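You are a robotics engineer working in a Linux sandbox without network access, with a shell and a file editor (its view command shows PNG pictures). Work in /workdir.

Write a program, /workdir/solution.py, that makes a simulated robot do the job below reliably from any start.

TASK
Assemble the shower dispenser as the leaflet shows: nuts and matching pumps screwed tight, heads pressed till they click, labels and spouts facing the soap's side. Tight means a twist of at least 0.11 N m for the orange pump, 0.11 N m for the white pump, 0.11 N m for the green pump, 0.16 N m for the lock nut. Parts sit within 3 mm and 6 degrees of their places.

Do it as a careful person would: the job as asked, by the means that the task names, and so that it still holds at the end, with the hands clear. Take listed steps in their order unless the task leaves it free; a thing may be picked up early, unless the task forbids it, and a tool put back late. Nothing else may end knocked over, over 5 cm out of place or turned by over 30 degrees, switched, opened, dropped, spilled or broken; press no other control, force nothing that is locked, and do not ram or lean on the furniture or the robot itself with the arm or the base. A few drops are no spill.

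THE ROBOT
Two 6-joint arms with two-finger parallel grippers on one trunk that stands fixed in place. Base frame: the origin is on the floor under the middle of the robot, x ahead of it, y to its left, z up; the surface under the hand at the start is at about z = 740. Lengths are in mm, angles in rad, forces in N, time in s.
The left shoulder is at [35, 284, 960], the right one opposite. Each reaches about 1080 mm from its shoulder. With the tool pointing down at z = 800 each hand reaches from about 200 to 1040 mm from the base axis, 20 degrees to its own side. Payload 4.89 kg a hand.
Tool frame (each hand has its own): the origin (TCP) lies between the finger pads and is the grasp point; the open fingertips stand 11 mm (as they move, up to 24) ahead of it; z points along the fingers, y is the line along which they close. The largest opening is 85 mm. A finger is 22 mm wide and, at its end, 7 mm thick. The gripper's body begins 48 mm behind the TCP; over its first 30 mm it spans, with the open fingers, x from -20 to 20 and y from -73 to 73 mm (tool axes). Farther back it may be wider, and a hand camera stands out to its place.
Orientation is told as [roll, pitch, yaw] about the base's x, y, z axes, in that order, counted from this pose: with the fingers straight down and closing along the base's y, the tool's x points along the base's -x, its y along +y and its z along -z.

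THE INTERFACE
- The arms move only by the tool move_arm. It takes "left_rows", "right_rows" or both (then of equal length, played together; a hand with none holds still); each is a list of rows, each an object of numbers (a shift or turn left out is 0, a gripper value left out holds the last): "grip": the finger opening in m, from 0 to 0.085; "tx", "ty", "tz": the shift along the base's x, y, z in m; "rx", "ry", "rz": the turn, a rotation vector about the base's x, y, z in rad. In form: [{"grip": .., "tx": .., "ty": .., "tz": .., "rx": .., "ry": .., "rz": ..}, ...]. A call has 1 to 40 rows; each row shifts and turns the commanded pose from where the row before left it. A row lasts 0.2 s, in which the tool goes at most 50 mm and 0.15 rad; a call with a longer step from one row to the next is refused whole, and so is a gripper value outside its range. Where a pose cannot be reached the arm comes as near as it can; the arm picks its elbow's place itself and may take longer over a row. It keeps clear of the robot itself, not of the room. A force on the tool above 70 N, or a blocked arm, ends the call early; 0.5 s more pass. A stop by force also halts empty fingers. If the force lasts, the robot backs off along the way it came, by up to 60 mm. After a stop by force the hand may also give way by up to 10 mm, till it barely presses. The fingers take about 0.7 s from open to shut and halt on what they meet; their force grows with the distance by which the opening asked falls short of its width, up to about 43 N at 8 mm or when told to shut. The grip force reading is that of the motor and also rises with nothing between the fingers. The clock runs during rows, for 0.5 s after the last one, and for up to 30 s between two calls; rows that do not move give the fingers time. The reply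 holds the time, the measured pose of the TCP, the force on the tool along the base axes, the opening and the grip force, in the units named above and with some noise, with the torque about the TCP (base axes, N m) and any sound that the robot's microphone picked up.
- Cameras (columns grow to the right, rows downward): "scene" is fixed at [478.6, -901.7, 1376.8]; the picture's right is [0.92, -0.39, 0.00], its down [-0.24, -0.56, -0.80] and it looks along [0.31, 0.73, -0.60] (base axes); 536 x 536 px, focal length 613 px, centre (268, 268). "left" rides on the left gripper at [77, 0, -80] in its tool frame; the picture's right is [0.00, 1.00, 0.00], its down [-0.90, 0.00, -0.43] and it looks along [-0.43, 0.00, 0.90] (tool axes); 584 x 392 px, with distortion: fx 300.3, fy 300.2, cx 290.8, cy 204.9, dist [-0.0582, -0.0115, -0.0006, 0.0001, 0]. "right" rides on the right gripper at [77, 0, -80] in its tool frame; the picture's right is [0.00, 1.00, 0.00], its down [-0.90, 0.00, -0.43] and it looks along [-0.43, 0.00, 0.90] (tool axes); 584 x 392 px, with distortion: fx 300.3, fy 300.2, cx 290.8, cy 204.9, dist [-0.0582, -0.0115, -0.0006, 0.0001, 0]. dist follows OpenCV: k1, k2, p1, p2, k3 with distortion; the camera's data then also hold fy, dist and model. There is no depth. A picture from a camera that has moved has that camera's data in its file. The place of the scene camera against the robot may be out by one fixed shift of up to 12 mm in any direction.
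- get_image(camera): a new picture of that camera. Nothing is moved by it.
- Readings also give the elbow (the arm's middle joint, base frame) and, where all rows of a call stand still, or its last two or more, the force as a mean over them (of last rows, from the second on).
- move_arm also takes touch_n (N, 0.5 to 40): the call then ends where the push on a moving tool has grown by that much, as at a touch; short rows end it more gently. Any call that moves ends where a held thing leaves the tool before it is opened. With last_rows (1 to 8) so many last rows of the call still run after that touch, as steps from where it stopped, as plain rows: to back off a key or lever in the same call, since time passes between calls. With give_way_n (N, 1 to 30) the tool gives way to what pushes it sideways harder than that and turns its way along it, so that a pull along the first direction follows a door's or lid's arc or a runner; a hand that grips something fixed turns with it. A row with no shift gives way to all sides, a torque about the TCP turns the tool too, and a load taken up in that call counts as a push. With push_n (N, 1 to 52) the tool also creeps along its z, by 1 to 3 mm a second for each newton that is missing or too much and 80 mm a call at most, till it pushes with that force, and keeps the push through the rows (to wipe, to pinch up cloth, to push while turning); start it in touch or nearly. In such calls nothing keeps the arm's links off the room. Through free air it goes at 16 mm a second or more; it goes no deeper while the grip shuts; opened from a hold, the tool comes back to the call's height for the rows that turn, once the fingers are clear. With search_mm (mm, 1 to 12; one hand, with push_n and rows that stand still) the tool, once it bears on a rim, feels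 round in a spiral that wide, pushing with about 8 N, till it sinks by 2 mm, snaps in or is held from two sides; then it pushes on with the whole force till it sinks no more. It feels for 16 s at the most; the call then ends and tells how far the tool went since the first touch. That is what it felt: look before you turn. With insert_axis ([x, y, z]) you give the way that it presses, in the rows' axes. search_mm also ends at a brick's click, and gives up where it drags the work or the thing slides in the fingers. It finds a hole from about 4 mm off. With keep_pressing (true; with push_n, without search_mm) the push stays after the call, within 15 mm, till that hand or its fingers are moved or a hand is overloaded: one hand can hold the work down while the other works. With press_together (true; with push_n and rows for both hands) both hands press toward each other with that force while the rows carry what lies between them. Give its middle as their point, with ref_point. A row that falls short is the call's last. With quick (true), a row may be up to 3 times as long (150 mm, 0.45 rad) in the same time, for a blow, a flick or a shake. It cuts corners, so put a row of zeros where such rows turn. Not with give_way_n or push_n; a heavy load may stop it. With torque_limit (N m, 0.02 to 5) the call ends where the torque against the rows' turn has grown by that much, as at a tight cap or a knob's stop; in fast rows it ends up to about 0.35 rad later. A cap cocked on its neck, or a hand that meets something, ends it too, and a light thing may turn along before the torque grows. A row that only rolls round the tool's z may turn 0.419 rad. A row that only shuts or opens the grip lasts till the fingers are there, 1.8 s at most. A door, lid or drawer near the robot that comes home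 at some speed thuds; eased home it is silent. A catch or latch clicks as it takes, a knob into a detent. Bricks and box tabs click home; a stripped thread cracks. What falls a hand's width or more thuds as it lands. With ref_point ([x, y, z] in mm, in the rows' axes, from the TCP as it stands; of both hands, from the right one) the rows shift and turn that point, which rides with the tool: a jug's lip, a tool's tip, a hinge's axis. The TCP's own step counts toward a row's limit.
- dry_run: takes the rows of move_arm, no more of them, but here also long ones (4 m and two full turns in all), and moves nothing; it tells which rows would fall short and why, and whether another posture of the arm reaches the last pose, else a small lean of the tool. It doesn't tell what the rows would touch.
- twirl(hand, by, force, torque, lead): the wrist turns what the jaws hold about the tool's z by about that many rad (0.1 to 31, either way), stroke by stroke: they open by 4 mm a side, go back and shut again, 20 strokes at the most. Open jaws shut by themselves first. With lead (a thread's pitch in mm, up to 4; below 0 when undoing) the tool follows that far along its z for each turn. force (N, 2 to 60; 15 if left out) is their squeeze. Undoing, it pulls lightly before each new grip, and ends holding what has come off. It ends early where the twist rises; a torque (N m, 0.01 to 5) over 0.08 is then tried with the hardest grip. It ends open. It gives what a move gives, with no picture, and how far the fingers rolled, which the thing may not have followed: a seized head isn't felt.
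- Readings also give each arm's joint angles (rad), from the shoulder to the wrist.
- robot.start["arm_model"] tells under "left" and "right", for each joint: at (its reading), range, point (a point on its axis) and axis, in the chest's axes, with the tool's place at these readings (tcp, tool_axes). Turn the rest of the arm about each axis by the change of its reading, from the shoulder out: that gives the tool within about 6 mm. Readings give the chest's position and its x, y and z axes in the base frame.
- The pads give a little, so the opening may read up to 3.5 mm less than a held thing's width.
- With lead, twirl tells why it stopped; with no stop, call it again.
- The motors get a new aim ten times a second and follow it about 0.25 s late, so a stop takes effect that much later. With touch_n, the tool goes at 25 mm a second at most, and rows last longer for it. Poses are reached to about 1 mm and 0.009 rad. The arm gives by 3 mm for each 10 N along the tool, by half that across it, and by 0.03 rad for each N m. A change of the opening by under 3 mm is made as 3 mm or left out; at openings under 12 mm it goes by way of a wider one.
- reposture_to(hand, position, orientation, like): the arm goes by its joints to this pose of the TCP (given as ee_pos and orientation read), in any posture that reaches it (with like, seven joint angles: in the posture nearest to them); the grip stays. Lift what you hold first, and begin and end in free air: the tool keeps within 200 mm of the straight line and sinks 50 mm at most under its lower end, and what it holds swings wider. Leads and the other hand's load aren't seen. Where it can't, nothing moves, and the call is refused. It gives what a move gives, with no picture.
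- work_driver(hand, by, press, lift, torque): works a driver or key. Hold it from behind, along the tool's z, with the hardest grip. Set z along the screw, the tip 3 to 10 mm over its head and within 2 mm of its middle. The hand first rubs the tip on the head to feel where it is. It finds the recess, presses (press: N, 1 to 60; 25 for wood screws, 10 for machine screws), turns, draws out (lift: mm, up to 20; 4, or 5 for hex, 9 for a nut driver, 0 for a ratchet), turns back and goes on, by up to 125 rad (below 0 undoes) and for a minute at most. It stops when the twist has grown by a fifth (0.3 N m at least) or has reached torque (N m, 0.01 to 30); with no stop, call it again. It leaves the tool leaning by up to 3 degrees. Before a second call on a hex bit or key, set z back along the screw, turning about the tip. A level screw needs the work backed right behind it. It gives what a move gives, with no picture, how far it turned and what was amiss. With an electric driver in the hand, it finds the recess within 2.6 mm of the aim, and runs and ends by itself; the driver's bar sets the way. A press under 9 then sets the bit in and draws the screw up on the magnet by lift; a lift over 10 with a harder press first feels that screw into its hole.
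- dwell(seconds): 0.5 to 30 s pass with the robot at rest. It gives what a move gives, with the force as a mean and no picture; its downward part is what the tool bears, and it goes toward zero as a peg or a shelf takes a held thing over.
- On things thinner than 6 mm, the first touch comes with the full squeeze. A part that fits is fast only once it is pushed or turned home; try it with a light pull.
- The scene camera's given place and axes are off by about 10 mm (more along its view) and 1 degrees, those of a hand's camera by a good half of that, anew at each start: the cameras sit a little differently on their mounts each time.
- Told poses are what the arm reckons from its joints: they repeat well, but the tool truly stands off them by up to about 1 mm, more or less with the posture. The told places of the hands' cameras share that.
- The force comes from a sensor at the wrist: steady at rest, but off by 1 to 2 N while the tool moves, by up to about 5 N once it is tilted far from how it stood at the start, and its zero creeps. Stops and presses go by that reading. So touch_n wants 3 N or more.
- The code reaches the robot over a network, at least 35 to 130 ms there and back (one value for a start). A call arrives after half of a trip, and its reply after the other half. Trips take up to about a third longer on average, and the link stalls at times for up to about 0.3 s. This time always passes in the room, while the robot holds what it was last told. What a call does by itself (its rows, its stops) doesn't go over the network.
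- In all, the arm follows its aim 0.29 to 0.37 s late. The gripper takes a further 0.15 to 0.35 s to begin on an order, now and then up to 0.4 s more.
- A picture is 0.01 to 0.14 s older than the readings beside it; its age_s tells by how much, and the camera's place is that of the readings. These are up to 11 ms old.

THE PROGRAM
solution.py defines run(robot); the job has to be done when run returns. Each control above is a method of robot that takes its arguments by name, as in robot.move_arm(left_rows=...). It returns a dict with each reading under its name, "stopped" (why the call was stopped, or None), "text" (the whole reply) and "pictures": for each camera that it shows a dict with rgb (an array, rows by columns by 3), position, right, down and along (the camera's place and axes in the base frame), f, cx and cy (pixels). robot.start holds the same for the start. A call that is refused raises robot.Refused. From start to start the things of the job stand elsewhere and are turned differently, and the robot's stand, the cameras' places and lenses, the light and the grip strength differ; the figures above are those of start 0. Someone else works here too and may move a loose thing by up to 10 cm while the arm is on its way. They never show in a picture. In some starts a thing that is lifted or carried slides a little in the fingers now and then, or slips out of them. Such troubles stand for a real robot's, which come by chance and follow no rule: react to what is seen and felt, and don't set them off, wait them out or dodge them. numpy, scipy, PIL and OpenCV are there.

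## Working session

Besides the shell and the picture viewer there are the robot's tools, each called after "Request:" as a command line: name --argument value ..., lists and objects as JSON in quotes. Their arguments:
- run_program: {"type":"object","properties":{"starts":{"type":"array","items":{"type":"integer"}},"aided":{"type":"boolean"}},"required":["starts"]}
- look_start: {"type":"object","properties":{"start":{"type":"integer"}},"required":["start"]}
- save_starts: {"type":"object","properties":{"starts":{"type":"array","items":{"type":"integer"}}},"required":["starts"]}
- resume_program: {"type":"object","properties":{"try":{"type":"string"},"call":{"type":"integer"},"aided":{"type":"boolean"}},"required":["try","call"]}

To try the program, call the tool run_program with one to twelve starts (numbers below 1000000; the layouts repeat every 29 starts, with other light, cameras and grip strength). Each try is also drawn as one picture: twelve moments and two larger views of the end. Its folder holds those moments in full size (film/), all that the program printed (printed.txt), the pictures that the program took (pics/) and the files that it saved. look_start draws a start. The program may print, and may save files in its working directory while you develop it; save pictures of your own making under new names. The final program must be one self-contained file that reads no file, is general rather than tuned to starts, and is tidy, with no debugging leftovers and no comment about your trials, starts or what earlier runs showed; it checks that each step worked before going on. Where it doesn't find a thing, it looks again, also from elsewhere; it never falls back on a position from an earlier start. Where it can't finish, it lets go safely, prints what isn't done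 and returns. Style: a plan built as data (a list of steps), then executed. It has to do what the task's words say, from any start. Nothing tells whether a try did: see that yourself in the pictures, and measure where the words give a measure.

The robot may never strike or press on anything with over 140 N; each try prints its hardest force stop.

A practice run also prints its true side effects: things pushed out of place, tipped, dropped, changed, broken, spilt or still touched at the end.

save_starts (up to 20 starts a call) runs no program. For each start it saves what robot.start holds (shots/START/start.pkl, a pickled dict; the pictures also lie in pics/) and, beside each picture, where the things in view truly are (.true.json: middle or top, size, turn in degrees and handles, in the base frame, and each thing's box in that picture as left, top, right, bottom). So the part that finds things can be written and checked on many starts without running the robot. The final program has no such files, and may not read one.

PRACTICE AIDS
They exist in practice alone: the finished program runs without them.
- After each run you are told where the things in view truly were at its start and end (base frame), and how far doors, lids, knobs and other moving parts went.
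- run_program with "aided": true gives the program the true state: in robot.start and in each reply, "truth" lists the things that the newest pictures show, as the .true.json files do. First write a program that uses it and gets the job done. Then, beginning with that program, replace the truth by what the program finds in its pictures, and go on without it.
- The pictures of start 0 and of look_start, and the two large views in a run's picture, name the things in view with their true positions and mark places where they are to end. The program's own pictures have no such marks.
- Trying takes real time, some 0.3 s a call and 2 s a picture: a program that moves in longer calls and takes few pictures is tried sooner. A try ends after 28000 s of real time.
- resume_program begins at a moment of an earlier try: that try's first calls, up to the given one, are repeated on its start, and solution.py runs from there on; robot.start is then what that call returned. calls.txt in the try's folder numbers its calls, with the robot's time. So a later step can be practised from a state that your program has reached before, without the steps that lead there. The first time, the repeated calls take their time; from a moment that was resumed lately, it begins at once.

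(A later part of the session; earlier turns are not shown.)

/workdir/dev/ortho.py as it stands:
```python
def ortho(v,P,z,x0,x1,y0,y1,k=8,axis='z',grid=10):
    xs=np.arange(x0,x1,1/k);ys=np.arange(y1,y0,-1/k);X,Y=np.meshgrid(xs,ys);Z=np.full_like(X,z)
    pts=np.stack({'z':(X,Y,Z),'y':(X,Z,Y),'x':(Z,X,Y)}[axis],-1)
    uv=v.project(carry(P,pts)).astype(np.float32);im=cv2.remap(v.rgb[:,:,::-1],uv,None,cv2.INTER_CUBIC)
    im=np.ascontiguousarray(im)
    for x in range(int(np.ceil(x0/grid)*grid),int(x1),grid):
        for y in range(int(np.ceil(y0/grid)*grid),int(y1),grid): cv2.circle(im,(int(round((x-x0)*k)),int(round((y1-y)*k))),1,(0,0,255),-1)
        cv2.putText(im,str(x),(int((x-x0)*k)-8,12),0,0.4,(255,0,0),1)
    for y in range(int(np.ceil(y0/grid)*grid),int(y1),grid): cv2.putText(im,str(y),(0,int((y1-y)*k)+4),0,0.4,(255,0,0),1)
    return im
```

```bash
cd /workdir; cat src/g_z_find.py src/h_*.py
```

```text
# ---------------------------------------------------------------- finding things

CELL = 2.5
WORK_AREA = ((540, 1220), (-800, 560))


def ramp(values, low, high):
    return np.clip((values - low) / (high - low), 0, 1)


def plane(area, height=0.0, cell=CELL):
    x, y = np.meshgrid(*(np.arange(low, high + cell / 2, cell) for low, high in area), indexing="ij")
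    return np.stack([x, y, np.full_like(x, TABLE + height)], -1)


def table_colour(views):
    """The table's colour as it would show if no channel were overexposed."""
    points = plane(((700, 950), (-500, 300)), cell=5)
    pixels = 1 + np.vstack([view.smooth[at][view.free[at]] for view in views for at in [view.index(view.project(points))]])
    wooden = pixels[pixels[:, 0] > 1.25 * pixels[:, 2]]
    sound = wooden[wooden[:, 0] <= max(250, np.percentile(wooden[:, 0], 10))]
    return np.median(sound / sound[:, 1:2], 0) * np.median(wooden[:, 1])


def tints(pixels, wood):
    """How well these pixels match each named colour, judged against the colour of the table."""
    light = np.log((pixels + 8) / (wood + 8))
    red, blue = light[..., 0] - light[..., 1] + 0.19, light[..., 2] - light[..., 1] - 0.27
    level, pale = light.mean(-1), ramp(blue, -0.19, -0.1)
    tinted = pale * ramp(-pixels.min(-1), -245, -232)
    pink, teal = tinted * ramp(red + 0.7 * blue, 0.04, 0.1), tinted * ramp(-red, 0.05, 0.13)
    grey = pale * (1 - pink) * (1 - teal)
    return {"orange": ramp(red, 0.29, 0.41), "green": (1 - pale) * ramp(-red, 0.05, 0.17), "pink": pink, "teal": teal,
            "steel": grey, "white": grey * ramp(level, -0.5, -0.15), "black": pale * ramp(-level, 0.2, 0.55)}


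def creases(view):
    """Where the brightness changes sharply."""
    light = np.log(view.smooth.mean(2) + 20)
    return ramp(np.hypot(*np.gradient(light)), 0.01, 0.06)


def nearest(views, point, bodies):
    """The few views that show the point largest."""
    views = [view for view in views if in_sight(view, np.array([point]), bodies)[0]]
    return sorted(views, key=lambda view: np.linalg.norm(view.eye - point))[:4]


class Finder:
    """Finds things on the table in a set of views. What is known already is masked out."""

    def __init__(self, views, world, area=WORK_AREA):
        self.views, self.world, self.area = views, world, area
        self.maps = [{name: (255 * values).astype(np.uint8)
                      for name, values in {**tints(view.smooth, view.wood), "creased": creases(view)}.items()}
                     for view in views]
        self.unexplained = [view.free.copy() for view in views]
        for thing in world.placed():
            self.mask(thing)

    def mask(self, thing):
        for view, unexplained in zip(self.views, self.unexplained):
            unexplained &= ~view.cover([solid for solid in thing.kind.shape.solids if not solid.blends], thing.pose)

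    def votes(self, height, colours):
        """For each cell of a level plane, the share of the views in which it has each of these colours."""
        points = plane(self.area, height).astype(np.float32)
        total, count = np.zeros((len(colours), *points.shape[:2]), np.float32), 0.02
        for view, maps, unexplained in zip(self.views, self.maps, self.unexplained):
            at = view.index(view.project(points, view.pose.astype(np.float32)))
            weight = unexplained[at] * (300 / np.linalg.norm(points - view.eye, axis=-1)) ** 3
            total += [weight * np.max([maps[name][at] for name in colour.split()], 0) / 255 for colour in colours]
            count = count + weight
        return dict(zip(colours, (total / count).astype(np.float32)))

    def guesses(self, kind, rest, number):
        """The poses at which the colours best match a thing that lies so, and how well."""
        solids = [solid for solid in kind.shape.solids if solid.colour]
        parts = set()
        for solid in solids:
            heights = carry(rest, solid.points)[:, 2]
            levels = (heights.min() + 5, heights.max() - 4) if np.ptp(heights) > 40 else (heights.mean(),)
            parts |= {(3 * round(level / 3), solid.colour) for level in levels}
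        votes = {height: self.votes(height, [c for h, c in parts if h == height]) for height in dict(parts)}
        radius = CELL * (np.linalg.norm(carry(rest, kind.shape.points)[:, :2], axis=1).max() // CELL + 5)
        span = 2 * np.pi / (1 if abs(rest[2, 2]) < 0.9 else 4 if kind.labelled else kind.turns)
        yaws = np.linspace(0, span, int(span * radius / 8) + 1, endpoint=False)
        scores = 1
        for height, colour in parts:
            layers = []
            for yaw in yaws:
                local = carry(inverse(shift(z=TABLE) @ turn(z=yaw) @ rest), plane([(-radius, radius)] * 2, height))
                gaps = np.array([solid.gap(local) for solid in solids])
                gap = gaps[[solid.colour == colour for solid in solids]].min(0)
                inside, around = gap < 1, (gaps.min(0) > 3) & (gap < 11)
                kernel = inside / max(inside.sum(), 1) - around / max(around.sum(), 1)
                layers.append(cv2.filter2D(votes[height][colour], -1, kernel.astype(np.float32)))
            scores = scores * (np.array(layers).clip(0) + 0.01) ** (1 / len(parts))
        points = plane(self.area)
        scores *= (points[..., 0] < self.world.wall_at(points[..., 1]) - 18) & (points[..., 1] > self.world.side)
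        found = []
        for _ in range(number):
            turned, *cell = np.unravel_index(scores.argmax(), scores.shape)
            place = points[tuple(cell)]
            found.append((scores.max(), shift(*place) @ turn(z=yaws[turned]) @ rest))
            alike = abs((yaws - yaws[turned] + span / 2) % span - span / 2) < 0.4 + 4 / radius
            scores[alike[:, None, None] & (np.linalg.norm(points - place, axis=-1) < 15)] = 0
        return found

    def match(self, kind, rests):
        """The share of edges found for the best match of this kind, and its pose."""
        guesses = sorted((guess for rest in rests for guess in self.guesses(kind, rest, 6)), key=lambda g: -g[0])
        best, result = 0.0, (0.0, None)
        for score, pose in guesses:
            if score > max(0.1, 0.6 * guesses[0][0]) and result[0] < 0.88:
                bodies = self.world.bodies()
                pose, share = kind.fit(pose, nearest(self.views, carry(pose, kind.shape.middle), bodies), 5.0, bodies)
                note("  guess", kind.name, pose[:3, 3].round(), round(score, 2), round(share, 2))
                if share + score / 2 > best:
                    best, result = share + score / 2, (share, pose)
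        return result

    def find(self, things, fallen=False):
        """Gives these things the poses at which they show, the clearest first."""
        for doubt in (0.0, 0.15):
            for thing in [thing for thing in things if thing.pose is None]:
                kind = thing.kind
                share, pose = self.match(kind, kind.rests if fallen else kind.rests[:1])
                if share > kind.clear - doubt:
                    thing.pose = pose
                    self.mask(thing)

    def bounds(self):
        """Where the pale stands at the back begin, for each y, and where the pale side table begins."""
        grey = (self.votes(0, ["steel"])["steel"] > 0.4).astype(np.uint8)
        grey = cv2.morphologyEx(grey, cv2.MORPH_CLOSE, np.ones((3, 3), np.uint8))
        wide, deep = (cv2.morphologyEx(grey, cv2.MORPH_OPEN, np.ones(size, np.uint8)) > 0 for size in ((9, 61), (91, 9)))
        x, y, _ = np.moveaxis(plane(self.area), -1, 0)
        rack = self.world.rack.pose[:3, 3]
        side = y[deep & (x < rack[0]) & (y < rack[1] - 200)].max(initial=-np.inf)
        front = np.where(wide & (x > rack[0] + 90) & (y > side + 20), x, np.inf).min(0)
        stands = np.isfinite(front)
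        front = np.interp(y[0], y[0, stands], front[stands]) if stands.any() else x[-1]
        return (y[0], ndimage.minimum_filter1d(front, 33)), side


def label_evidence(thing, views, bodies):
    """For each side of a bottle, how much darker its middle is than its upper rim; nan where no view shows it."""
    spots = np.array([(x, -24.3, z) for z in (92, 70, 60, 50, 40, 30) for x in (-13, -10, 10, 13)])
    evidence = np.full(4, np.nan)
    for side in range(4):
        pose = thing.pose @ turn(z=side * np.pi / 2)
        points, differences = carry(pose, spots), []
        for view in views:
            seen = in_sight(view, points, bodies)
            if unit(view.eye - points[0]) @ -pose[:3, 1] > 0.25 and seen[:4].sum() > 1 and seen[4:].sum() > 7:
                light = np.log(view.smooth[view.index(view.project(points))].max(1) + 15)
                differences.append(np.median(light[:4][seen[:4]]) - np.median(light[4:][seen[4:]]))
        if differences:
            evidence[side] = np.median(differences)
    return evidence


# ---------------------------------------------------------------- the hands

def gripper_spheres(opening):
    """Spheres (x, y, z, radius) in the tool frame that cover fingers, knuckles, body and camera."""
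    inner, tip = opening / 2, fingertip(opening)
    half = [(x * (0.85 if z < 5 else 1), inner + 3.5, tip - z, 3.6)
            for x in (-7.5, -2.5, 2.5, 7.5) for z in (3.6, 8.5, 15, 22, 29, 36)]
    half += [(0, inner + 7, tip - 14, 7), (0, inner + 8, tip - 24, 8), (0, inner + 10, tip - 34, 10),
             (0, inner + 14, tip - 46, 17), (0, 45 + inner / 4, -64, 23), (0, 26, -68, 23), (0, 44, -90, 25)]
    middle = [(0, 0, -69, 22), (0, 0, -105, 44), (0, 0, -135, 44), (-42, 0, -104, 27), (-42, 0, -128, 27),
              (85, 0, -92, 30), (58, 0, -112, 20)]
    return np.array(half + [(x, -y, z, r) for x, y, z, r in half] + middle)


class Link:
    """The robot, with the newest value of each of its readings."""

    def __init__(self, robot):
        self.robot, self.readings = robot, dict(robot.start)

    def call(self, control, **arguments):
        try:
            reply = getattr(self.robot, control)(**arguments)
        except self.robot.Refused as refusal:
            raise Failed(f"{control} was refused: {refusal}") from refusal
        self.readings.update(reply)
        return reply


class Hand:
    def __init__(self, link, name):
        self.link, self.name = link, name
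        self.side = 1 if name == "left" else -1
        self.arm = Kinematics(link.readings["arm_model"][name], np.array(link.readings["chest position"]))
        self.mount = np.eye(4)  # the error of the camera's told place on the hand
        self.offset = np.zeros(3)  # the error of the hand's told place
        self.aim = self.pose  # the commanded pose, from which rows count
        self.held = None  # the thing in the fingers
        self.hold = None  # its pose in the tool frame
        self.shown = None  # that pose as the camera makes it out

    @property
    def pose(self):
        pose = shift(*self.link.readings[self.name + "_ee_pos"] + self.offset)
        angles = self.link.readings[self.name + "_orientation"]
        pose[:3, :3] = Rotation.from_euler("xyz", angles).as_matrix() @ DOWN[:3, :3]
        return pose

    @property
    def opening(self):
        return float(np.clip(self.link.readings[self.name + "_gripper_width"], 0, 86))

    @property
    def force(self):
        return np.array(self.link.readings[self.name + "_wrist_force"])

    def spheres(self, poses, opening):
        """Spheres that cover hand and arm at each of these poses, and which poses are within reach."""
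        poses = np.asarray(poses).reshape(-1, 4, 4)
        joints, fine = self.arm.joints(poses)
        centres, radii = self.arm.bulk(joints)
        arm = np.concatenate([centres, np.broadcast_to(radii[:, None] + 8, (*centres.shape[:2], 1))], 2)
        return np.concatenate([carry_spheres(poses, gripper_spheres(opening)), arm], 1), fine

    def rows(self, rows, **options):
        """Plays these rows and returns the last reply, which tells if they were stopped."""
        for first in range(0, len(rows), 40):
            reply = self.link.call("move_arm", **{self.name + "_rows": rows[first:first + 40]}, **options)
            if reply["stopped"]:
                break
        astray = distance(self.aim, self.pose) > 3 or np.linalg.norm(rotation_between(self.aim, self.pose)) > 0.03
        if reply["stopped"] or astray:
            self.aim = self.pose
        return reply

    def follow(self, poses, grip=None, rest=2, **options):
        """Goes through these poses, a row each, and stays for `rest` rows."""
        rows = []
        for pose in poses:
            step = np.r_[(pose - self.aim)[:3, 3] / 1000, rotation_between(self.aim, pose)]
            rows.append(dict(zip(("tx", "ty", "tz", "rx", "ry", "rz"), step.tolist())))
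            self.aim = pose
        rows += [{"tz": 0.0}] * rest
        if grip is not None:
            rows[0] = {**rows[0], "grip": grip / 1000}
        return self.rows(rows, **options)

    def move(self, poses, grip=None):
        """Goes through these poses in free air."""
        reply = self.follow(poses, grip)
        if reply["stopped"]:
            raise Failed(f"stopped on the way: {reply['stopped']}")
        self.aim = between(self.aim, self.pose, 0.3)

    def feel(self, goal, force, step=5.0):
        """Goes straight toward the goal till something pushes back with that force. Tells if something did."""
        start = self.aim
        reply = self.follow(line(start, goal, step), rest=0, touch_n=force)
        if reply["stopped"] and "row's line" in reply["stopped"]:
            way = (goal - start)[:3, 3]
            self.aim = between(start, goal, (self.pose - start)[:3, 3] @ way / (way @ way))
        note("feel", reply["stopped"] and reply["stopped"][:60], (self.pose - goal)[:3, 3].round(2), self.force)
        return bool(reply["stopped"])

    def search(self, force, width):
        """Feels round for an opening below the held thing and presses it in."""
        reply = self.rows([{"tz": 0.0}] * 3, push_n=force, search_mm=width, insert_axis=[0, 0, -1])
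        note("search", [v for k, v in reply.items() if "first touch" in k], (reply["stopped"] or "")[30:70], self.force)
        self.aim = self.pose

    def twirl(self, **arguments):
        reply = self.link.call("twirl", hand=self.name, **arguments)
        self.aim = self.pose
        return reply

    def grip(self, opening):
        return self.rows([{"grip": min(opening, OPEN) / 1000}])

    def look(self):
        picture = self.link.call("get_image", camera=self.name)["pictures"][self.name]
        return View(picture, self.pose, self.opening, self.mount, self.offset)
```

```bash
cd /workdir; cat src/i_*.py src/k_*.py; cat dev/aided.py dev/truth.py dev/offline.py dev/tfind.py dev/all.sh
```

```text
# ---------------------------------------------------------------- choosing paths and grasps

STANDOFF = 65.0  # from how far the fingers go straight at a thing
RISE = 25.0  # how far a thing is lifted straight up


def route(world, hand, goal, opening):
    """The lowest clear path to the goal: up, across and down."""
    start, arm = hand.aim, hand.arm

    def gaps(poses):
        spheres, fine = hand.spheres(poses, max(opening, hand.opening))
        if hand.held:
            spheres = np.concatenate([spheres, carry_spheres(poses @ hand.hold, hand.held.kind.shape.spheres)], 1)
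        return np.where(fine, np.minimum(world.gaps(spheres), heights(spheres)), -np.inf)

    def climb(pose, level):
        return [arm.within_reach(step) for step in line(pose, shift(z=max(level - pose[2, 3], 0)) @ pose, 15)]

    least_up, least_down = np.minimum(gaps(np.array([arm.within_reach(start), goal])) - 1, 3)
    if least_down < -1:
        raise Failed("the hand has no room there")
    sideways = [turn(z=angle)[:3, 0] * 50 for angle in np.radians(range(0, 360, 45))]
    for aside in [np.zeros(3), -50 * start[:3, 2], *sideways]:
        out = line(start, shift(*aside) @ start, 10) if aside.any() else [arm.within_reach(start)]
        for rise in (0, 30, 60, 90, 120, 160, 200, 260):
            level = min(start[2, 3], goal[2, 3]) + rise
            up, down = out + climb(out[-1], level), [goal] + climb(goal, level)
            across = arm.sweep(up[-1], down[-1])
            if (gaps(np.array(up[-1:] + across)).min() > 18 and gaps(np.array(up)).min() > least_up
                    and gaps(np.array(down)).min() > least_down):
                return up + up[-1:] + across + down[::-1]
    raise Failed("no clear path")


@dataclass(eq=False)
class Way:
    """Which hand takes a thing how, and to which pose."""
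    hand: Hand
    grasp: Grasp
    goal: np.ndarray


def cheapest(hands, thing, costs, poses):
    """The way that costs least, or None."""
    pose, hand, grasp = np.unravel_index(costs.argmin(), costs.shape)
    return Way(hands[hand], thing.kind.grasps[grasp], poses[pose]) if np.isfinite(costs.min()) else None


def tilts_of(poses):
    return np.arccos(np.clip(-poses[..., 2, 2], -1, 1))


def alike(kind, pose):
    return np.array([pose @ turn(z=2 * np.pi * step / kind.turns) for step in range(kind.turns)])


def grasp_costs(world, hands, thing, poses, rise, least_room, most_tilt, wanted=True):
    """What it costs to hold the thing, by pose, hand and grasp; infinite where it can't be done.

    The hand needs room to come straight at the thing, to close or open, and to rise with it.
    """
    grasps = thing.kind.grasps
    tools = np.array(poses)[:, None] @ np.array([grasp.pose for grasp in grasps])
    widths = np.array([grasp.width for grasp in grasps])
    costs = np.full((len(poses), len(hands), len(grasps)), np.inf)
    wanted = np.broadcast_to(wanted, costs.shape)
    for (number, hand), sample in itertools.product(enumerate(hands), {g.width: g for g in grasps}.values()):
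        chosen = wanted[:, number] & (widths == sample.width) & (tilts_of(tools) < most_tilt)
        chosen &= abs(tools[..., 2, 1]) < 0.3
        room = np.full(chosen.shape, np.inf)
        stations = [(shift(z=up) @ tools, sample.width) for up in (0, rise, rise / 2)]
        stations += [(tools @ shift(z=-back), sample.wide) for back in np.linspace(0, STANDOFF, 4)]
        for station, opening in stations:
            if chosen.any():
                spheres, fine = hand.spheres(station[chosen], opening)
                fine &= heights(spheres) > 1.2
                gaps = np.full(len(fine), -1.0)
                gaps[fine] = world.gaps(spheres[fine], thing)
                room[chosen] = np.minimum(room[chosen], gaps)
                chosen &= room > least_room
        roll = hand.arm.joints(tools[chosen])[0][:, 5]
        costs[:, number][chosen] = tilts_of(tools[chosen]) ** 2 + 0.01 * roll ** 2 + 1 / (1 + room[chosen])
    return costs + [grasp.cost for grasp in grasps]


def taking_costs(world, hands, thing):
    """The costs of taking the thing from where it lies. Nothing may lie over it."""
    lifted = np.array([shift(z=up) @ thing.pose for up in np.linspace(0, RISE, 6)])
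    gaps = world.gaps(carry_spheres(lifted, thing.kind.shape.spheres), thing)
    free = thing.seat is not None or gaps.min() > min(gaps[0] - 2.5, 3)
    return grasp_costs(world, hands, thing, [thing.pose], RISE, 1.5, 1.1, free)


def seating_costs(world, hands, thing, seat):
    """The costs of setting the thing on each of the poses that are as good as this seat."""
    kind = thing.kind
    poses = shift(z=kind.perch + kind.drop) @ alike(kind, seat)
    return grasp_costs(world, hands, thing, poses, kind.entry, 0.3, kind.lean, [grasp.seats for grasp in kind.grasps])


def upright_way(world, hands, thing):
    """The best way to hold a mounted thing along its axis."""
    poses = alike(thing.kind, thing.pose)
    return cheapest(hands, thing, grasp_costs(world, hands, thing, poses, 0, 0.3, 0.02), poses)


def free_spots(world, hands, thing):
    """Places on the table with room round them, those first that both hands reach with ease."""
    hull = ConvexHull(world.table)
    axes = [np.arange(low, high, 20) for low, high in zip(hull.min_bound, hull.max_bound)]
    spots = np.stack(np.meshgrid(*axes), -1).reshape(-1, 2)
    spots = spots[(spots @ hull.equations[:, :2].T + hull.equations[:, 2]).max(1) < -15]
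    radius = thing.kind.shape.high[1] + 20
    room = world.gaps(np.array([[(x, y, TABLE + z, radius) for z in (10, 60)] for x, y in spots]), thing)
    reach = np.max([np.linalg.norm(spots - hand.arm.base[:2], axis=1) for hand in hands], 0)
    chosen = []
    for spot in spots[room > 0][np.argsort((reach - 4 * room)[room > 0])]:
        if all(np.linalg.norm(spot - other) > 35 for other in chosen):
            chosen.append(spot)
    return chosen[:30]


def stopover(world, hands, thing, taking, onward=None):
    """A way to a free spot on the table from which the thing can be taken on.

    `taking` and `onward` are the costs of each hand and grasp before and after the stopover.
    """
    kind = thing.kind
    rest = kind.rests[-1 if kind.name == "bar" else 0]
    onward = np.zeros(taking.shape) if onward is None else onward
    for spot in free_spots(world, hands, thing) if np.isfinite(taking).any() else ():
        poses = np.array([shift(*spot, TABLE) @ turn(z=np.radians(yaw)) @ rest for yaw in range(0, 360, 30)])
        clear = world.gaps(carry_spheres(poses, kind.shape.spheres), thing) > 15
        wanted = clear[:, None, None] & (np.isfinite(taking) | np.isfinite(onward))
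        halting = grasp_costs(world, hands, thing, poses, RISE, 4, 1.1, wanted)
        way = cheapest(hands, thing, taking + halting + (halting + onward).min((1, 2), keepdims=True), poses)
        if way:
            return way
    return None


def fewest(things, enough):
    """The first smallest set of up to two of these things that is enough, or None."""
    sets = (group for size in range(3) for group in itertools.combinations(things, size))
    return next((list(group) for group in sets if enough(group)), None)


def hinderers(world, thing, point, costs):
    """The loose things round the point that have to go for the costs to be finite; None if that won't help."""
    near = sorted((other for other in world.loose() if other is not thing and np.linalg.norm(other.middle - point) < 200),
                  key=lambda other: np.linalg.norm(other.middle - point))
    if not np.isfinite(costs(world.changed(without=near))).any():
        return None
    return fewest(near, lambda group: np.isfinite(costs(world.changed(without=group))).any())


# ---------------------------------------------------------------- the job

def tool_pose(x, y, z, yaw=0.0, pitch=0.0):
    return shift(x, y, z) @ turn(z=yaw) @ turn(y=pitch) @ DOWN


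def aimed(point, away, yaw, pitch):
    """The tool's pose that shows the point from this far away, clear of the fingers."""
    return tool_pose(*point, yaw, pitch) @ shift(*-(np.array([77, 0, -80]) + away * unit([-0.35, 0, 0.94])))


def note(*words):
    pass


class Job:
    def __init__(self, robot):
        self.link = Link(robot)
        self.hands = [Hand(self.link, name) for name in HANDS]
        self.world = World()

    @property
    def rack(self):
        return self.world.named("rack")[0]

    # ---- moving

    def park(self, hand):
        goal = tool_pose(430, hand.side * 560, 1120)
        if distance(hand.pose, goal) > 20:
            self.go(hand, goal)

    def go(self, hand, goal, opening=None):
        hand.move(route(self.world, hand, goal, opening or 0.0), opening)

    def travel(self, hand, goal, opening=None):
        for other in self.hands:
            if other is not hand:
                self.park(other)
        self.go(hand, goal, opening)

    # ---- measuring

    def measure(self, thing, views, reach=4.0):
        pose, share = fit_edges(thing.kind.shape, thing.pose, views, (reach, reach, 0, 0, 0, reach / 40),
                                self.world.bodies(thing))
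        note("measure", thing.kind.name, (pose - thing.pose)[:3, 3].round(2), round(wrap(yaw_of(pose) - yaw_of(thing.pose)), 3), round(share, 2))
        return pose, share

    def seen_hold(self, hand, view, guess):
        """The pose in the tool frame at which the held thing shows, and the share of its edges found."""
        frame = view.tool @ shift(z=fingertip(hand.opening) - 6)
        pose, share = fit_edges(hand.held.kind.shape, view.tool @ guess, [view], (2, 0.3, 2, 0.005, 0.05, 0.005), (), frame)
        return inverse(view.tool) @ pose, share

    def measure_hold(self, hand, view):
        """Follows a slide in the fingers: the thing is compared with how it showed before."""
        shape = hand.held.kind.shape
        seen, share = self.seen_hold(hand, view, hand.shown)
        slide = np.linalg.norm(carry(seen, shape.spheres[:, :3]) - carry(hand.shown, shape.spheres[:, :3]), axis=1).max()
        note("hold", hand.held.kind.name, (seen - hand.shown)[:3, 3].round(2), rotation_between(hand.shown, seen).round(3), round(share, 2), round(slide, 2))
        if slide > 1.5:
            hand.hold, hand.shown = seen @ inverse(hand.shown) @ hand.hold, seen
        hand.held.pose = view.tool @ hand.hold

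    # ---- taking and letting go

    def look_down(self, hand, point, near, opening=None):
        """A view from straight above the point, with the hand turned as in the pose `near`, if it gets there."""
        try:
            self.travel(hand, tool_pose(*point, yaw_of(near @ DOWN)) @ shift(x=-77, z=-80), opening)
        except Failed:
            return []
        return [hand.look()]

    def take(self, thing, hand, grasp):
        top = thing.middle + UP * (thing.kind.shape.high[2] - thing.kind.shape.middle[2]) * thing.pose[2, 2]
        views = self.look_down(hand, top, thing.pose @ grasp.pose, grasp.wide)
        self.travel(hand, thing.pose @ grasp.pose @ shift(z=-STANDOFF), grasp.wide)
        thing.pose, share = self.measure(thing, views + [hand.look()])
        goal = thing.pose @ grasp.pose
        hand.move(line(hand.aim, goal @ shift(z=-STANDOFF / 2)))
        if hand.feel(goal, 8):
            raise Failed("the fingers met something")
        hand.grip(grasp.width - 10)
        note("gripped", hand.opening, hand.force, (inverse(goal) @ hand.pose)[:3, 3].round(2))
        if abs(hand.opening - grasp.width + 1) > 4:
            raise Failed("the fingers missed")
        off = inverse(goal) @ hand.pose
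        hand.held = thing
        hand.hold = inverse(grasp.pose @ shift(x=off[0, 3], z=off[2, 3]) @ turn(y=off[0, 2]))
        hand.shown, share = self.seen_hold(hand, hand.look(), hand.hold)
        note("shown", (hand.shown - hand.hold)[:3, 3].round(2), rotation_between(hand.hold, hand.shown).round(3), round(share, 2))

    def let_go(self, hand, grasp):
        if hand.held:
            hand.held.pose = hand.pose @ hand.hold
        hand.held = None
        hand.grip(grasp.loose)
        hand.move(line(hand.aim, hand.aim @ shift(z=-STANDOFF), 15))

    def fetch(self, thing, seat):
        """Takes the thing so that it can be seated, by way of a stopover if need be."""
        for _ in range(3):
            way, direct = choose_way(self.world, self.hands, thing, self.rack.pose @ seat)
            note("way", thing.kind.name, way.hand.name, direct, tilts_of(thing.pose @ way.grasp.pose).round(2), tilts_of(way.goal @ way.grasp.pose).round(2))
            self.take(thing, way.hand, way.grasp)
            if direct:
                return way
            hand = way.hand
            self.travel(hand, shift(z=25) @ way.goal @ inverse(hand.hold))
            self.measure_hold(hand, hand.look())
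            hand.feel(shift(z=-3) @ way.goal @ inverse(hand.hold), 4)
            self.let_go(hand, way.grasp)
            thing.pose = way.goal
        raise Failed("could not take it")

    def present(self, thing, seat):
        """Brings the thing over its seat. Returns the way and the tool's pose with the thing seated."""
        way = self.fetch(thing, seat)
        hand, seat = way.hand, inverse(self.rack.pose) @ way.goal
        above = shift(z=thing.kind.entry)
        aside = shift(*way.goal[:3, 1] * 45 + UP * 25) if thing.kind.name == "bar" else shift()
        self.travel(hand, hand.arm.within_reach(aside @ above @ way.goal @ inverse(hand.hold)))
        view = hand.look()
        self.measure_hold(hand, view)
        self.world.move_rack(self.measure(self.rack, [view], 2.0)[0])
        goal = self.rack.pose @ seat @ inverse(hand.hold)
        hand.move(line(hand.aim, above @ goal, 10))
        return way, goal

    def lower(self, hand, goal, within):
        """Lowers the held thing till it is this near the goal, feeling for the opening where it bears on a rim."""
        for _ in range(5):
            hand.feel(shift(z=goal[2, 3] - 3 - hand.aim[2, 3]) @ hand.aim, 4, 3)
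            if hand.pose[2, 3] - goal[2, 3] < within:
                return
            hand.search(8, 3)
        raise Failed("it did not go in")

    def check(self, thing, seat, view):
        thing.pose = self.rack.pose @ seat
        pose, share = fit_edges(thing.kind.shape, thing.pose, [view], (2, 2, 2, 0.01, 0.01, 0.05), self.world.bodies(thing))
        note("check", thing.kind.name, (inverse(thing.pose) @ pose)[:3, 3].round(2), rotation_between(thing.pose, pose).round(3), round(share, 2))
        thing.seat = seat

    def lay(self, thing, seat):
        way, goal = self.present(thing, seat)
        hand = way.hand
        self.lower(hand, goal, 2.5)
        self.let_go(hand, way.grasp)
        self.check(thing, seat, hand.look())

    def loose(self, name):
        return [thing for thing in self.world.named(name) if thing.seat is None][0]

import pickle,time,os
_n=[0]
def note(*w): print(f"[{_job.link.n} {_job.link.readings['time_s']:.0f}s]",*w,flush=True)
_call=Link.call
def call(self,control,**a):
    self.n=getattr(self,'n',0)+1
    r=_call(self,control,**a)
    if control not in('move_arm','get_image') or r.get('heard'):
        h=a.get('hand') or [k for k in a if k.endswith('_rows')][0][:-5]
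        note(control,{k:v for k,v in a.items() if not k.endswith('_rows')},'->',r[h+'_ee_pos'],r[h+'_orientation'],r[h+'_gripper_width'],{k:r[k] for k in ('heard','fingers rolled','strokes','stopped') if r.get(k)})
    if control=='get_image': self.pic=r['pictures'][a['camera']]
    return r
Link.call=call
_look=Hand.look
def look(self):
    v=_look(self)
    pickle.dump(dict(pic=self.link.pic,tool=self.pose,opening=self.opening,mount=self.mount,offset=self.offset,hand=self.name,truth=self.link.readings.get('truth'),
        held=self.held and (self.held.kind.name,self.hold),things=[(t.kind.name,t.pose,t is self.held) for t in _job.world.things]),open(f'v{self.link.n:04d}.pkl','wb'))
    v.n=self.link.n
    return v
Hand.look=look
def save_state(job):
    pickle.dump(dict(things=[(t.kind.name,t.pose,t.seat) for t in job.world.things],mounts=[h.mount for h in job.hands],wall=job.world.wall,table=job.world.table,model=job.link.readings['arm_model']),open(f's{job.link.n:04d}.pkl','wb'))
    note('STATE')
def begin(robot,state=None):
    global _job
    if state:
        st=pickle.load(open(state,'rb'));robot.start.setdefault('arm_model',st['model'])
    _job=job=Job(robot);job.link.n=int(state[-8:-4]) if state else 0
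    if state:
        job.world.things=[Thing(KINDS[n],p,s) for n,p,s in st['things']];job.world.wall=st['wall'];job.world.table=st['table']
        for h,m in zip(job.hands,st['mounts']): h.mount=m
    return job
def aided_survey(job):
    seen={};V=[]
    for hand,other in (job.hands[::-1],job.hands):
        other.follow(other.arm.sweep(other.pose,tool_pose(430,other.side*560,1120)))
        ys=(-560,-360,-160) if hand.side<0 else (330,150,-30);vs=[]
        for p in [(720,ys[0],1040,0,0.0),(720,ys[1],1040,-0.8,0),(720,ys[1],1040,0,0),(720,ys[1],1040,0.8,0),(720,ys[2],1040,0,0),(780,ys[1],1010,hand.side*-1.7,0.0),(620,ys[1],1000,0,-0.35),(740,ys[1],1060,0,0.3)]:
            hand.follow(hand.arm.sweep(hand.pose,tool_pose(*p)),rest=2);vs.append(hand.look())
            for t in job.link.readings['truth']: seen[t['name']+str(t['centre'])]=t
        hand.mount=calibrate(vs)
        for v in vs: v.remount(hand.mount)
        V+=vs
    W=job.world
    for t in seen.values():
        c=[from_truth(t,f) for f in ((0,1) if 'pump' in t['name'].split()[-1] else (0,))]
        if c[0] is None: continue
        r=[fit_edges(x.kind.shape,x.pose,V,(2,2,0,0,0,0.03)) for x in c];i=int(np.argmax([q[1] for q in r]))
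        c[i].pose=r[i][0];W.things.append(c[i])
    W.table=[t.pose[:2,3] for t in W.things];W.wall=max(job.rack.pose[0,3]+200,max(t.pose[0,3] for t in W.things)+70)
    note('things',len(W.things))
    save_state(job)
TNAMES={'shower rack':'rack','shampoo bottle':'orange bottle','conditioner bottle':'white bottle','body wash bottle':'green bottle','lock bar':'bar','bar rest':'bar rest','lock nut':'nut','orange pump':'orange pump','white pump':'white pump','green pump':'green pump','pump head':'head','teal soap dish':'dish','pink soap':'soap','pump holder':'holder'}
def from_truth(t,flip=True):
    if t['name'] not in TNAMES: return None
    k=KINDS[TNAMES[t['name']]];P=shift(t['centre'][0],t['centre'][1],TABLE)@turn(z=np.radians(t['yaw']))
    if k.name=='rack': P=P@shift(y=32)
    if k.name=='head': P=P@shift(y=9)
    if 'pump' in k.name: P=P@turn(z=np.pi*flip)@shift(x=23)
    return Thing(k,P@k.rest)
def start_things(s):
    import json
    seen={}
    for c in ['scene','left','right']:
        for t in json.load(open(f'/workdir/shots/{s}/pics/000_{c}.true.json'))['things']: seen[(t['name'],tuple(t['centre']))]=t
    return [x for x in map(from_truth,seen.values()) if x]
exec(open('/workdir/dev/common.py').read());exec(src(*'abcdefghijklm'))
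exec(open('/workdir/dev/ortho.py').read());exec(open('/workdir/dev/truth.py').read())
np.set_printoptions(suppress=True,linewidth=170,precision=2)
class Rb:
    def __init__(s,n=0): s.start=pickle.load(open(f'/workdir/shots/{n}/start.pkl','rb'))
def offjob(state,n=0):
    st=pickle.load(open(state,'rb'));job=Job(Rb(n))
    job.world.things=[Thing(KINDS[k],p,s) for k,p,s in st['things']];job.world.wall=st['wall'];job.world.table=st['table']
    return job
def survey_data(run):
    d=pickle.load(open(run+'/data.pkl','rb'));V=[]
    cache=run+'/mounts.pkl';M=pickle.load(open(cache,'rb')) if os.path.exists(cache) else {}
    for h in HANDS:
        ss=[s for s in d['store'] if s['hand']==h];vs=[]
        for s in ss:
            if 'read' in s: vs.append(View(s['pic'],toolpose(s['read'],h),s['read'][h+'_gripper_width'],np.eye(4)))
            else: vs.append(View({**s['pic'],'rgb':cv2.imdecode(s['pic']['rgb'],1)},s['tool'],s['opening'],np.eye(4)))
        if 'read' in ss[0]: vs=vs[:8]
        if h not in M: M[h]=calibrate(vs)
        for v in vs: v.remount(M[h]);v.hand=h
        V+=vs
    pickle.dump(M,open(cache,'wb'))
    T=d['things'];return V,list(T.values() if isinstance(T,dict) else T)
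def R(x): return glob.glob(f'/workdir/runs/{x}*')[0]
def lv(run,n):
    d=pickle.load(open(f'{run}/v{int(n):04d}.pkl','rb'));v=View(d['pic'],d['tool'],d['opening'],d['mount'],d.get('offset',0.0));v.d=d
    v.items=[(KINDS[k].shape,d['tool']@d['held'][1] if h else p) for k,p,h in d['things']];v.names=[k for k,p,h in d['things']]
    return v
exec(open('/workdir/dev/offline.py').read())
for r in sys.argv[1:]:
    t0=time.time();V,T=survey_data(R(r));W=World();log=[]
    if os.environ.get('V'): note=print
    for h in HANDS:
        vs=[v for v in V if v.hand==h];w=table_colour(vs)
        for v in vs: v.wood=w
    F=Finder(V,W);out=[];weak=[]
    miss=F.find([Thing(KINDS[n]) for n in ['rack','bar']]);W.wall,W.side=F.bounds()
    miss+=F.find([Thing(KINDS[n]) for n in ['orange bottle','green bottle','white bottle','dish','soap','holder','head','head','head','orange pump','green pump','nut','nut','white pump']])
    out+=[t.kind.name+' MISSING' for t in miss]
    for t in W.things:
        k=t.kind;n=k.name
        if 'bottle' in n:
            e=label_evidence(t,V,W.bodies(t))
            if np.sort(np.nan_to_num(e,nan=0.5))[-1]<1 or np.sort(np.nan_to_num(e,nan=0))[-2]>0.5: out.append(n[0]+str(e))
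            t.pose=t.pose@turn(z=np.pi/2*np.argmax(np.nan_to_num(e,nan=0.8)))
        c=[x for q in T for f in (0,1) for x in [from_truth(q,f)] if x and x.kind is k]
        sh=k.fit(t.pose,F.nearest(t.middle,t),1,W.bodies(t))[1]
        if sh<k.clear: weak.append(f'{n} {sh:.2f}')
        if 'pump' in n:
            q=[q for q in T if q['name']==n][0];d=np.linalg.norm(t.middle-q['centre'])
            if d>3.5: out.append(f'{n} off {d:.1f}')
            continue
        g=min(c,key=lambda x:distance(x.pose,t.pose));a=np.linalg.norm(rotation_between(g.pose,t.pose));a=abs(wrap(a*k.turns))/k.turns
        if distance(g.pose,t.pose)>3 or (a>0.08 and n!='nut'): out.append(f'{n} off {distance(g.pose,t.pose):.1f} {a:.2f}')
        if 'bottle' in n and a>1: t.pose=g.pose
    print(r[4:],f'{time.time()-t0:.0f}s',out,weak,flush=True)
    pickle.dump(dict(things=[(t.kind.name,t.pose,None) for t in W.things],wall=W.wall,table=[t.pose[:2,3] for t in W.things]),open(R(r)+'/world.pkl','wb'))
#!/bin/bash
# usage: all.sh script ; runs it on all survey folders, two at a time
export OMP_NUM_THREADS=1 OPENBLAS_NUM_THREADS=1; cd /workdir
L=($(ls runs | grep -E '^0(19|20|21)_' | sort -t t -k3 -n))
python $1 ${L[@]:0:15} > /tmp/a.txt 2>&1 & python $1 ${L[@]:15} > /tmp/b.txt 2>&1; wait; cat /tmp/a.txt /tmp/b.txt
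```

View /workdir/start0/pics/000_scene.png

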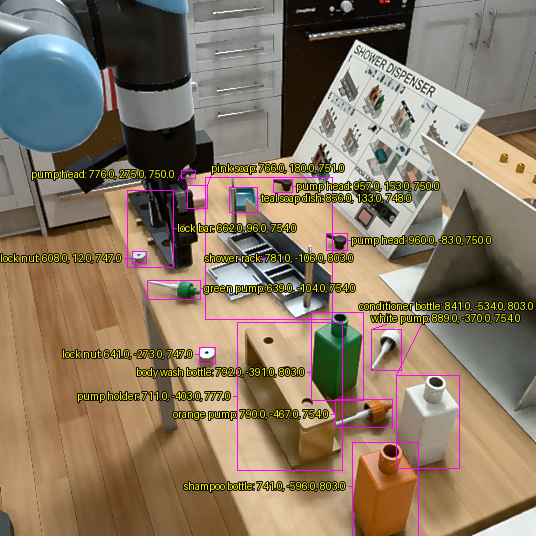

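```bash
cd /workdir; ls runs; cat dev/common.py dev/t3.py dev/mosaic.py dev/t1.py dev/show.py dev/gather.py; cat dev/ortho.py; ls runs/019_start87 runs/019_start87/film
```

```text
002_start1
004_start0
005_start0
006_start29
006_start30
006_start31
007_start29
007_start30
007_start31
007_start36
008_start0
009_start0
010_start0
011_start0
012_start0
013_start0
014_start0
015_start0
016_start0
017_start0
018_start65
018_start72
018_start75
019_start87
019_start88
019_start89
019_start90
019_start91
019_start92
019_start93
019_start94
019_start95
019_start96
019_start97
019_start98
020_start100
020_start101
020_start102
020_start103
020_start104
020_start105
020_start106
020_start107
020_start99
021_start108
021_start109
021_start110
021_start111
021_start112
021_start113
021_start114
021_start115
import pickle,glob,sys,time,os
def src(*names):
    return ''.join(open(f).read() for n in names for f in sorted(glob.glob(f'/workdir/src/{n}_*.py')))
def toolpose(r,h):
    P=np.eye(4);P[:3,:3]=Rotation.from_euler('xyz',r[h+'_orientation']).as_matrix()@DOWN[:3,:3];P[:3,3]=r[h+'_ee_pos'];return P
def mountof(x): return shift(*x[:3])@turn(*np.array(x[3:6])/1000)
def overlay(view,items,k=3,pad=25,crop=True):
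    im=cv2.resize(view.rgb[:,:,::-1],None,fx=k,fy=k,interpolation=cv2.INTER_CUBIC);allp=[]
    for shape,pose in items:
        p,d=trace(view,shape,pose,2.5);s=in_sight(view,p,items);uv=view.project(p[s]);allp.append(uv)
        for u in (uv+0.5)*k-0.5: cv2.circle(im,tuple((u*8).round().astype(int)),6,(255,0,255),-1,cv2.LINE_AA,3)
    uv=np.vstack(allp)
    if crop and len(uv):
        a=np.maximum(uv.min(0)-pad/2,0).astype(int)*k;b=(uv.max(0)+pad/2).astype(int)*k
        im=im[a[1]:b[1],a[0]:b[0]]
    return im[::-1,::-1]
def sheet(ims,W=1900,out='/workdir/pics/m.png'):
    rows=[];cur=[];w=0
    for im in ims:
        if w+im.shape[1]>W and cur: rows.append(cur);cur=[];w=0
        cur.append(im[:,:W]);w+=im.shape[1]
    rows.append(cur);R=[]
    for r in rows:
        H=max(i.shape[0] for i in r);a=np.hstack([cv2.copyMakeBorder(np.ascontiguousarray(i),0,H-i.shape[0],0,0,0) for i in r]);R.append(cv2.copyMakeBorder(a,0,0,0,W-a.shape[1],0))
    cv2.imwrite(out,np.vstack(R))
exec(open('/workdir/dev/offline.py').read())
name=sys.argv[1];ims=[]
for r in sys.argv[2:]:
    V,T=survey_data(R(r));g=[x for q in T for x in [from_truth(q)] if x and x.kind.name==name][0]
    for h in HANDS:
        vs=[v for v in V if v.hand==h];w=table_colour(vs)
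        for v in vs: v.wood=w
    x,y=g.pose[:2,3];W=World();W.things=[from_truth(q) for q in T if q['name'] in('shower rack','lock bar')];F=Finder(V,W,((x-100,x+100),(y-100,y+100)))
    for z in (6,50,93,114):
        for c in ('white','white black'):
            m=F.votes(z,[c])[c];im=cv2.resize(np.repeat((255*m).astype(np.uint8)[...,None],3,2),(230,230),interpolation=cv2.INTER_NEAREST)
            q=(carry(g.pose,outline(47,47,0,0))[:,:2]-(x-101.25,y-101.25))*230/202.5
            cv2.polylines(im,[q[:,::-1].astype(np.int32)],True,(0,0,255));ims.append(np.ascontiguousarray(im[::-1,::-1]))
    print(r,[(round(float(s),2),(p-g.pose)[:2,3].round(),round(wrap(4*(yaw_of(p)-yaw_of(g.pose)))/4,2)) for s,p in F.guesses(g.kind,g.kind.rest,3)])
sheet(ims)
exec(open('/workdir/dev/offline.py').read())
ims=[]
for r in sys.argv[1:]:
    V,T=survey_data(R(r));P=plane(((500,1300),(-850,600)),0,1.6);tot=np.zeros((*P.shape[:2],3));cnt=1e-9
    for v in V:
        at=v.index(v.project(P));w=v.free[at]*(300/np.linalg.norm(P-v.eye,axis=-1))**12
        tot+=v.rgb[at]*w[...,None];cnt=cnt+w
    im=(tot/cnt[...,None]).astype(np.uint8)[::-1,::-1,::-1].copy()
    for x in range(500,1301,100): cv2.putText(im,str(x),(0,int((1300-x)/1.6)),0,0.4,(0,0,255),1)
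    for y in range(-800,601,200): cv2.putText(im,str(y),(int((600-y)/1.6),12),0,0.4,(0,0,255),1)
    ims.append(im)
sheet(ims)
exec(open('/workdir/dev/offline.py').read())
ims=[];V,T=survey_data(R(sys.argv[1]));c=np.array([float(x) for x in sys.argv[2:5]])
vs=sorted(V,key=lambda v:np.linalg.norm(v.eye-c))
vs=[v for v in vs if in_sight(v,np.array([c]),[])[0]][:int(os.environ.get('N',6))]
for v in vs:
    p=v.project(c[None])[0].astype(int);im=cv2.copyMakeBorder(v.rgb,150,150,150,150,0)[p[1]+90:p[1]+210,p[0]+75:p[0]+225]
    ims.append(cv2.resize(im[::-1,::-1,::-1],None,fx=4,fy=4,interpolation=cv2.INTER_CUBIC))
sheet(ims)
exec(open('/workdir/dev/common.py').read());exec(src('a','b','c','d','e','f','g'))
def lv(run,n):
    d=pickle.load(open(f'{run}/v{int(n):04d}.pkl','rb'));v=View(d['pic'],d['tool'],d['opening'],d['mount'],d.get('offset',0.0));v.d=d
    v.items=[(KINDS[k].shape,d['tool']@d['held'][1] if h else p) for k,p,h in d['things']];v.names=[k for k,p,h in d['things']]
    return v
def R(x): return glob.glob(f'/workdir/runs/{x}*')[0]
if __name__=='__main__':
    run=R(sys.argv[1]);ims=[];k=float(os.environ.get('K',1.6))
    for n in sys.argv[2:]:
        raw=n.endswith('r');v=lv(run,n.rstrip('r'))
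        im=cv2.resize(v.rgb[::-1,::-1,::-1],None,fx=k,fy=k,interpolation=cv2.INTER_CUBIC) if raw or not v.items else overlay(v,v.items,k,crop=False)
        im=np.ascontiguousarray(im);cv2.putText(im,n,(5,20),0,0.7,(0,0,255),2);ims.append(im)
    sheet(ims)

import pickle, time
class H0:
    def __init__(s,robot,name,st):
        s.r=robot;s.n=name;s.st=st
        s.kin=Kinematics(robot.start['arm_model'][name],np.array(robot.start['chest position']))
    def pose(s):
        r=s.st['last'];P=np.eye(4);P[:3,:3]=Rotation.from_euler('xyz',r[s.n+'_orientation']).as_matrix()@DOWN[:3,:3];P[:3,3]=r[s.n+'_ee_pos'];return P
    def call(s,name,**k):
        r=getattr(s.r,name)(**k); s.st['last'].update(r)
        if r.get('stopped'): print('STOP',r['stopped'])
        return r
    def follow(s,poses,grip=None,**k):
        P=s.pose();rows=[]
        for Q in poses:
            row=dict(zip(['tx','ty','tz','rx','ry','rz'],map(float,np.r_[(Q-P)[:3,3]/1000,rotation_between(P,Q)])))
            if grip is not None: row['grip']=grip/1000
            rows.append(row);P=Q
        for i in range(0,len(rows),40):
            r=s.call('move_arm',**{s.n+'_rows':rows[i:i+40]},**k)
            if r['stopped']: break
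        return r
    def sweep(s,Q,**k):
        q,ok=s.kin.joints([s.pose(),Q])
        assert ok[1],Q
        n=1
        while True:
            ps=s.kin.poses(np.linspace(q[0],q[1],n+1))
            if all(distance(a,b)<42 and np.linalg.norm(rotation_between(a,b))<0.14 for a,b in zip(ps,ps[1:])): break
            n+=1
        return s.follow(list(ps[1:])+[Q]*2,**k)
    def snap(s,name,store):
        r=s.call('get_image',camera=s.n)
        store.append(dict(name=name,hand=s.n,pic=r['pictures'][s.n],truth=r.get('truth'),read={k:v for k,v in s.st['last'].items() if k not in('pictures','truth','text','arm_model')}))
def tool(x,y,z,yaw=0,pitch=0): return shift(x,y,z)@turn(z=yaw)@turn(y=pitch)@DOWN
def run(robot):
    st={'last':dict(robot.start)};store=[]
    hs={h:H0(robot,h,st) for h in HANDS}
    things={}
    for h,sg in(('right',-1),('left',1)):
        H=hs[h];O=hs['left' if h=='right' else 'right']
        O.sweep(tool(430,-sg*560,1120))
        ys=(-560,-360,-160) if h=='right' else (330,150,-30)
        V=[(720,ys[0],1040,0,0.0),(720,ys[1],1040,-0.8,0),(720,ys[1],1040,0,0),(720,ys[1],1040,0.8,0),(720,ys[2],1040,0,0),(780,ys[1],1010,sg*-1.7,0.0),(620,ys[1],1000,0,-0.35),(740,ys[1],1060,0,0.3)]
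        for i,v in enumerate(V):
            Q=tool(*v);H.sweep(Q)
            if i<0:
                a=H.pose();H.call('dwell',seconds=1);b=H.pose();print(np.round((a-Q)[:3,3],2),np.round((b-Q)[:3,3],2),np.round(rotation_between(Q,a),4),np.round(rotation_between(Q,b),4))
            H.snap('survey',store)
            for t in store[-1]['truth']: things[(t['name'],tuple(t['centre']))]=t
    for h,sg in(('left',1),('right',-1)):
        H=hs[h];O=hs['left' if h=='right' else 'right']
        O.sweep(tool(430,-sg*560,1120))
        for t in sorted(things.values(),key=lambda t:t['centre'][1]):
            x,y,z=t['centre']
            if t['name'] in('bar rest','leaflet') or x>1040 or y<-700: continue
            if (y>0)!=(h=='left') and t['name']!='shower rack': continue
            zz=950 if z>770 else 905
            for pitch in (0,-0.15,-0.3,-0.45):
                Q=tool(x+(zz-z)*np.tan(pitch)-25,y,zz,0,pitch)
                if H.kin.joints(Q)[1][0]: break
            else: continue
            H.sweep(Q);H.snap(t['name'],store)
    pickle.dump(dict(store=store,things=list(things.values()),model=robot.start['arm_model']),open('data.pkl','wb'))
def ortho(v,P,z,x0,x1,y0,y1,k=8,axis='z',grid=10):
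    xs=np.arange(x0,x1,1/k);ys=np.arange(y1,y0,-1/k);X,Y=np.meshgrid(xs,ys);Z=np.full_like(X,z)
    pts=np.stack({'z':(X,Y,Z),'y':(X,Z,Y),'x':(Z,X,Y)}[axis],-1)
    uv=v.project(carry(P,pts)).astype(np.float32);im=cv2.remap(v.rgb[:,:,::-1],uv,None,cv2.INTER_CUBIC)
    im=np.ascontiguousarray(im)
    for x in range(int(np.ceil(x0/grid)*grid),int(x1),grid):
        for y in range(int(np.ceil(y0/grid)*grid),int(y1),grid): cv2.circle(im,(int(round((x-x0)*k)),int(round((y1-y)*k))),1,(0,0,255),-1)
        cv2.putText(im,str(x),(int((x-x0)*k)-8,12),0,0.4,(255,0,0),1)
    for y in range(int(np.ceil(y0/grid)*grid),int(y1),grid): cv2.putText(im,str(y),(0,int((y1-y)*k)+4),0,0.4,(255,0,0),1)
    return im
runs/019_start87:
calls.txt
data.pkl
film
film.png
mounts.pkl
pics
printed.txt
solution.py
world.pkl

runs/019_start87/film:
00_0s.png
01_6s.png
02_14s.png
03_20s.png
04_25s.png
05_32s.png
06_41s.png
07_48s.png
08_53s.png
09_60s.png
10_67s.png
11_67s.png
```

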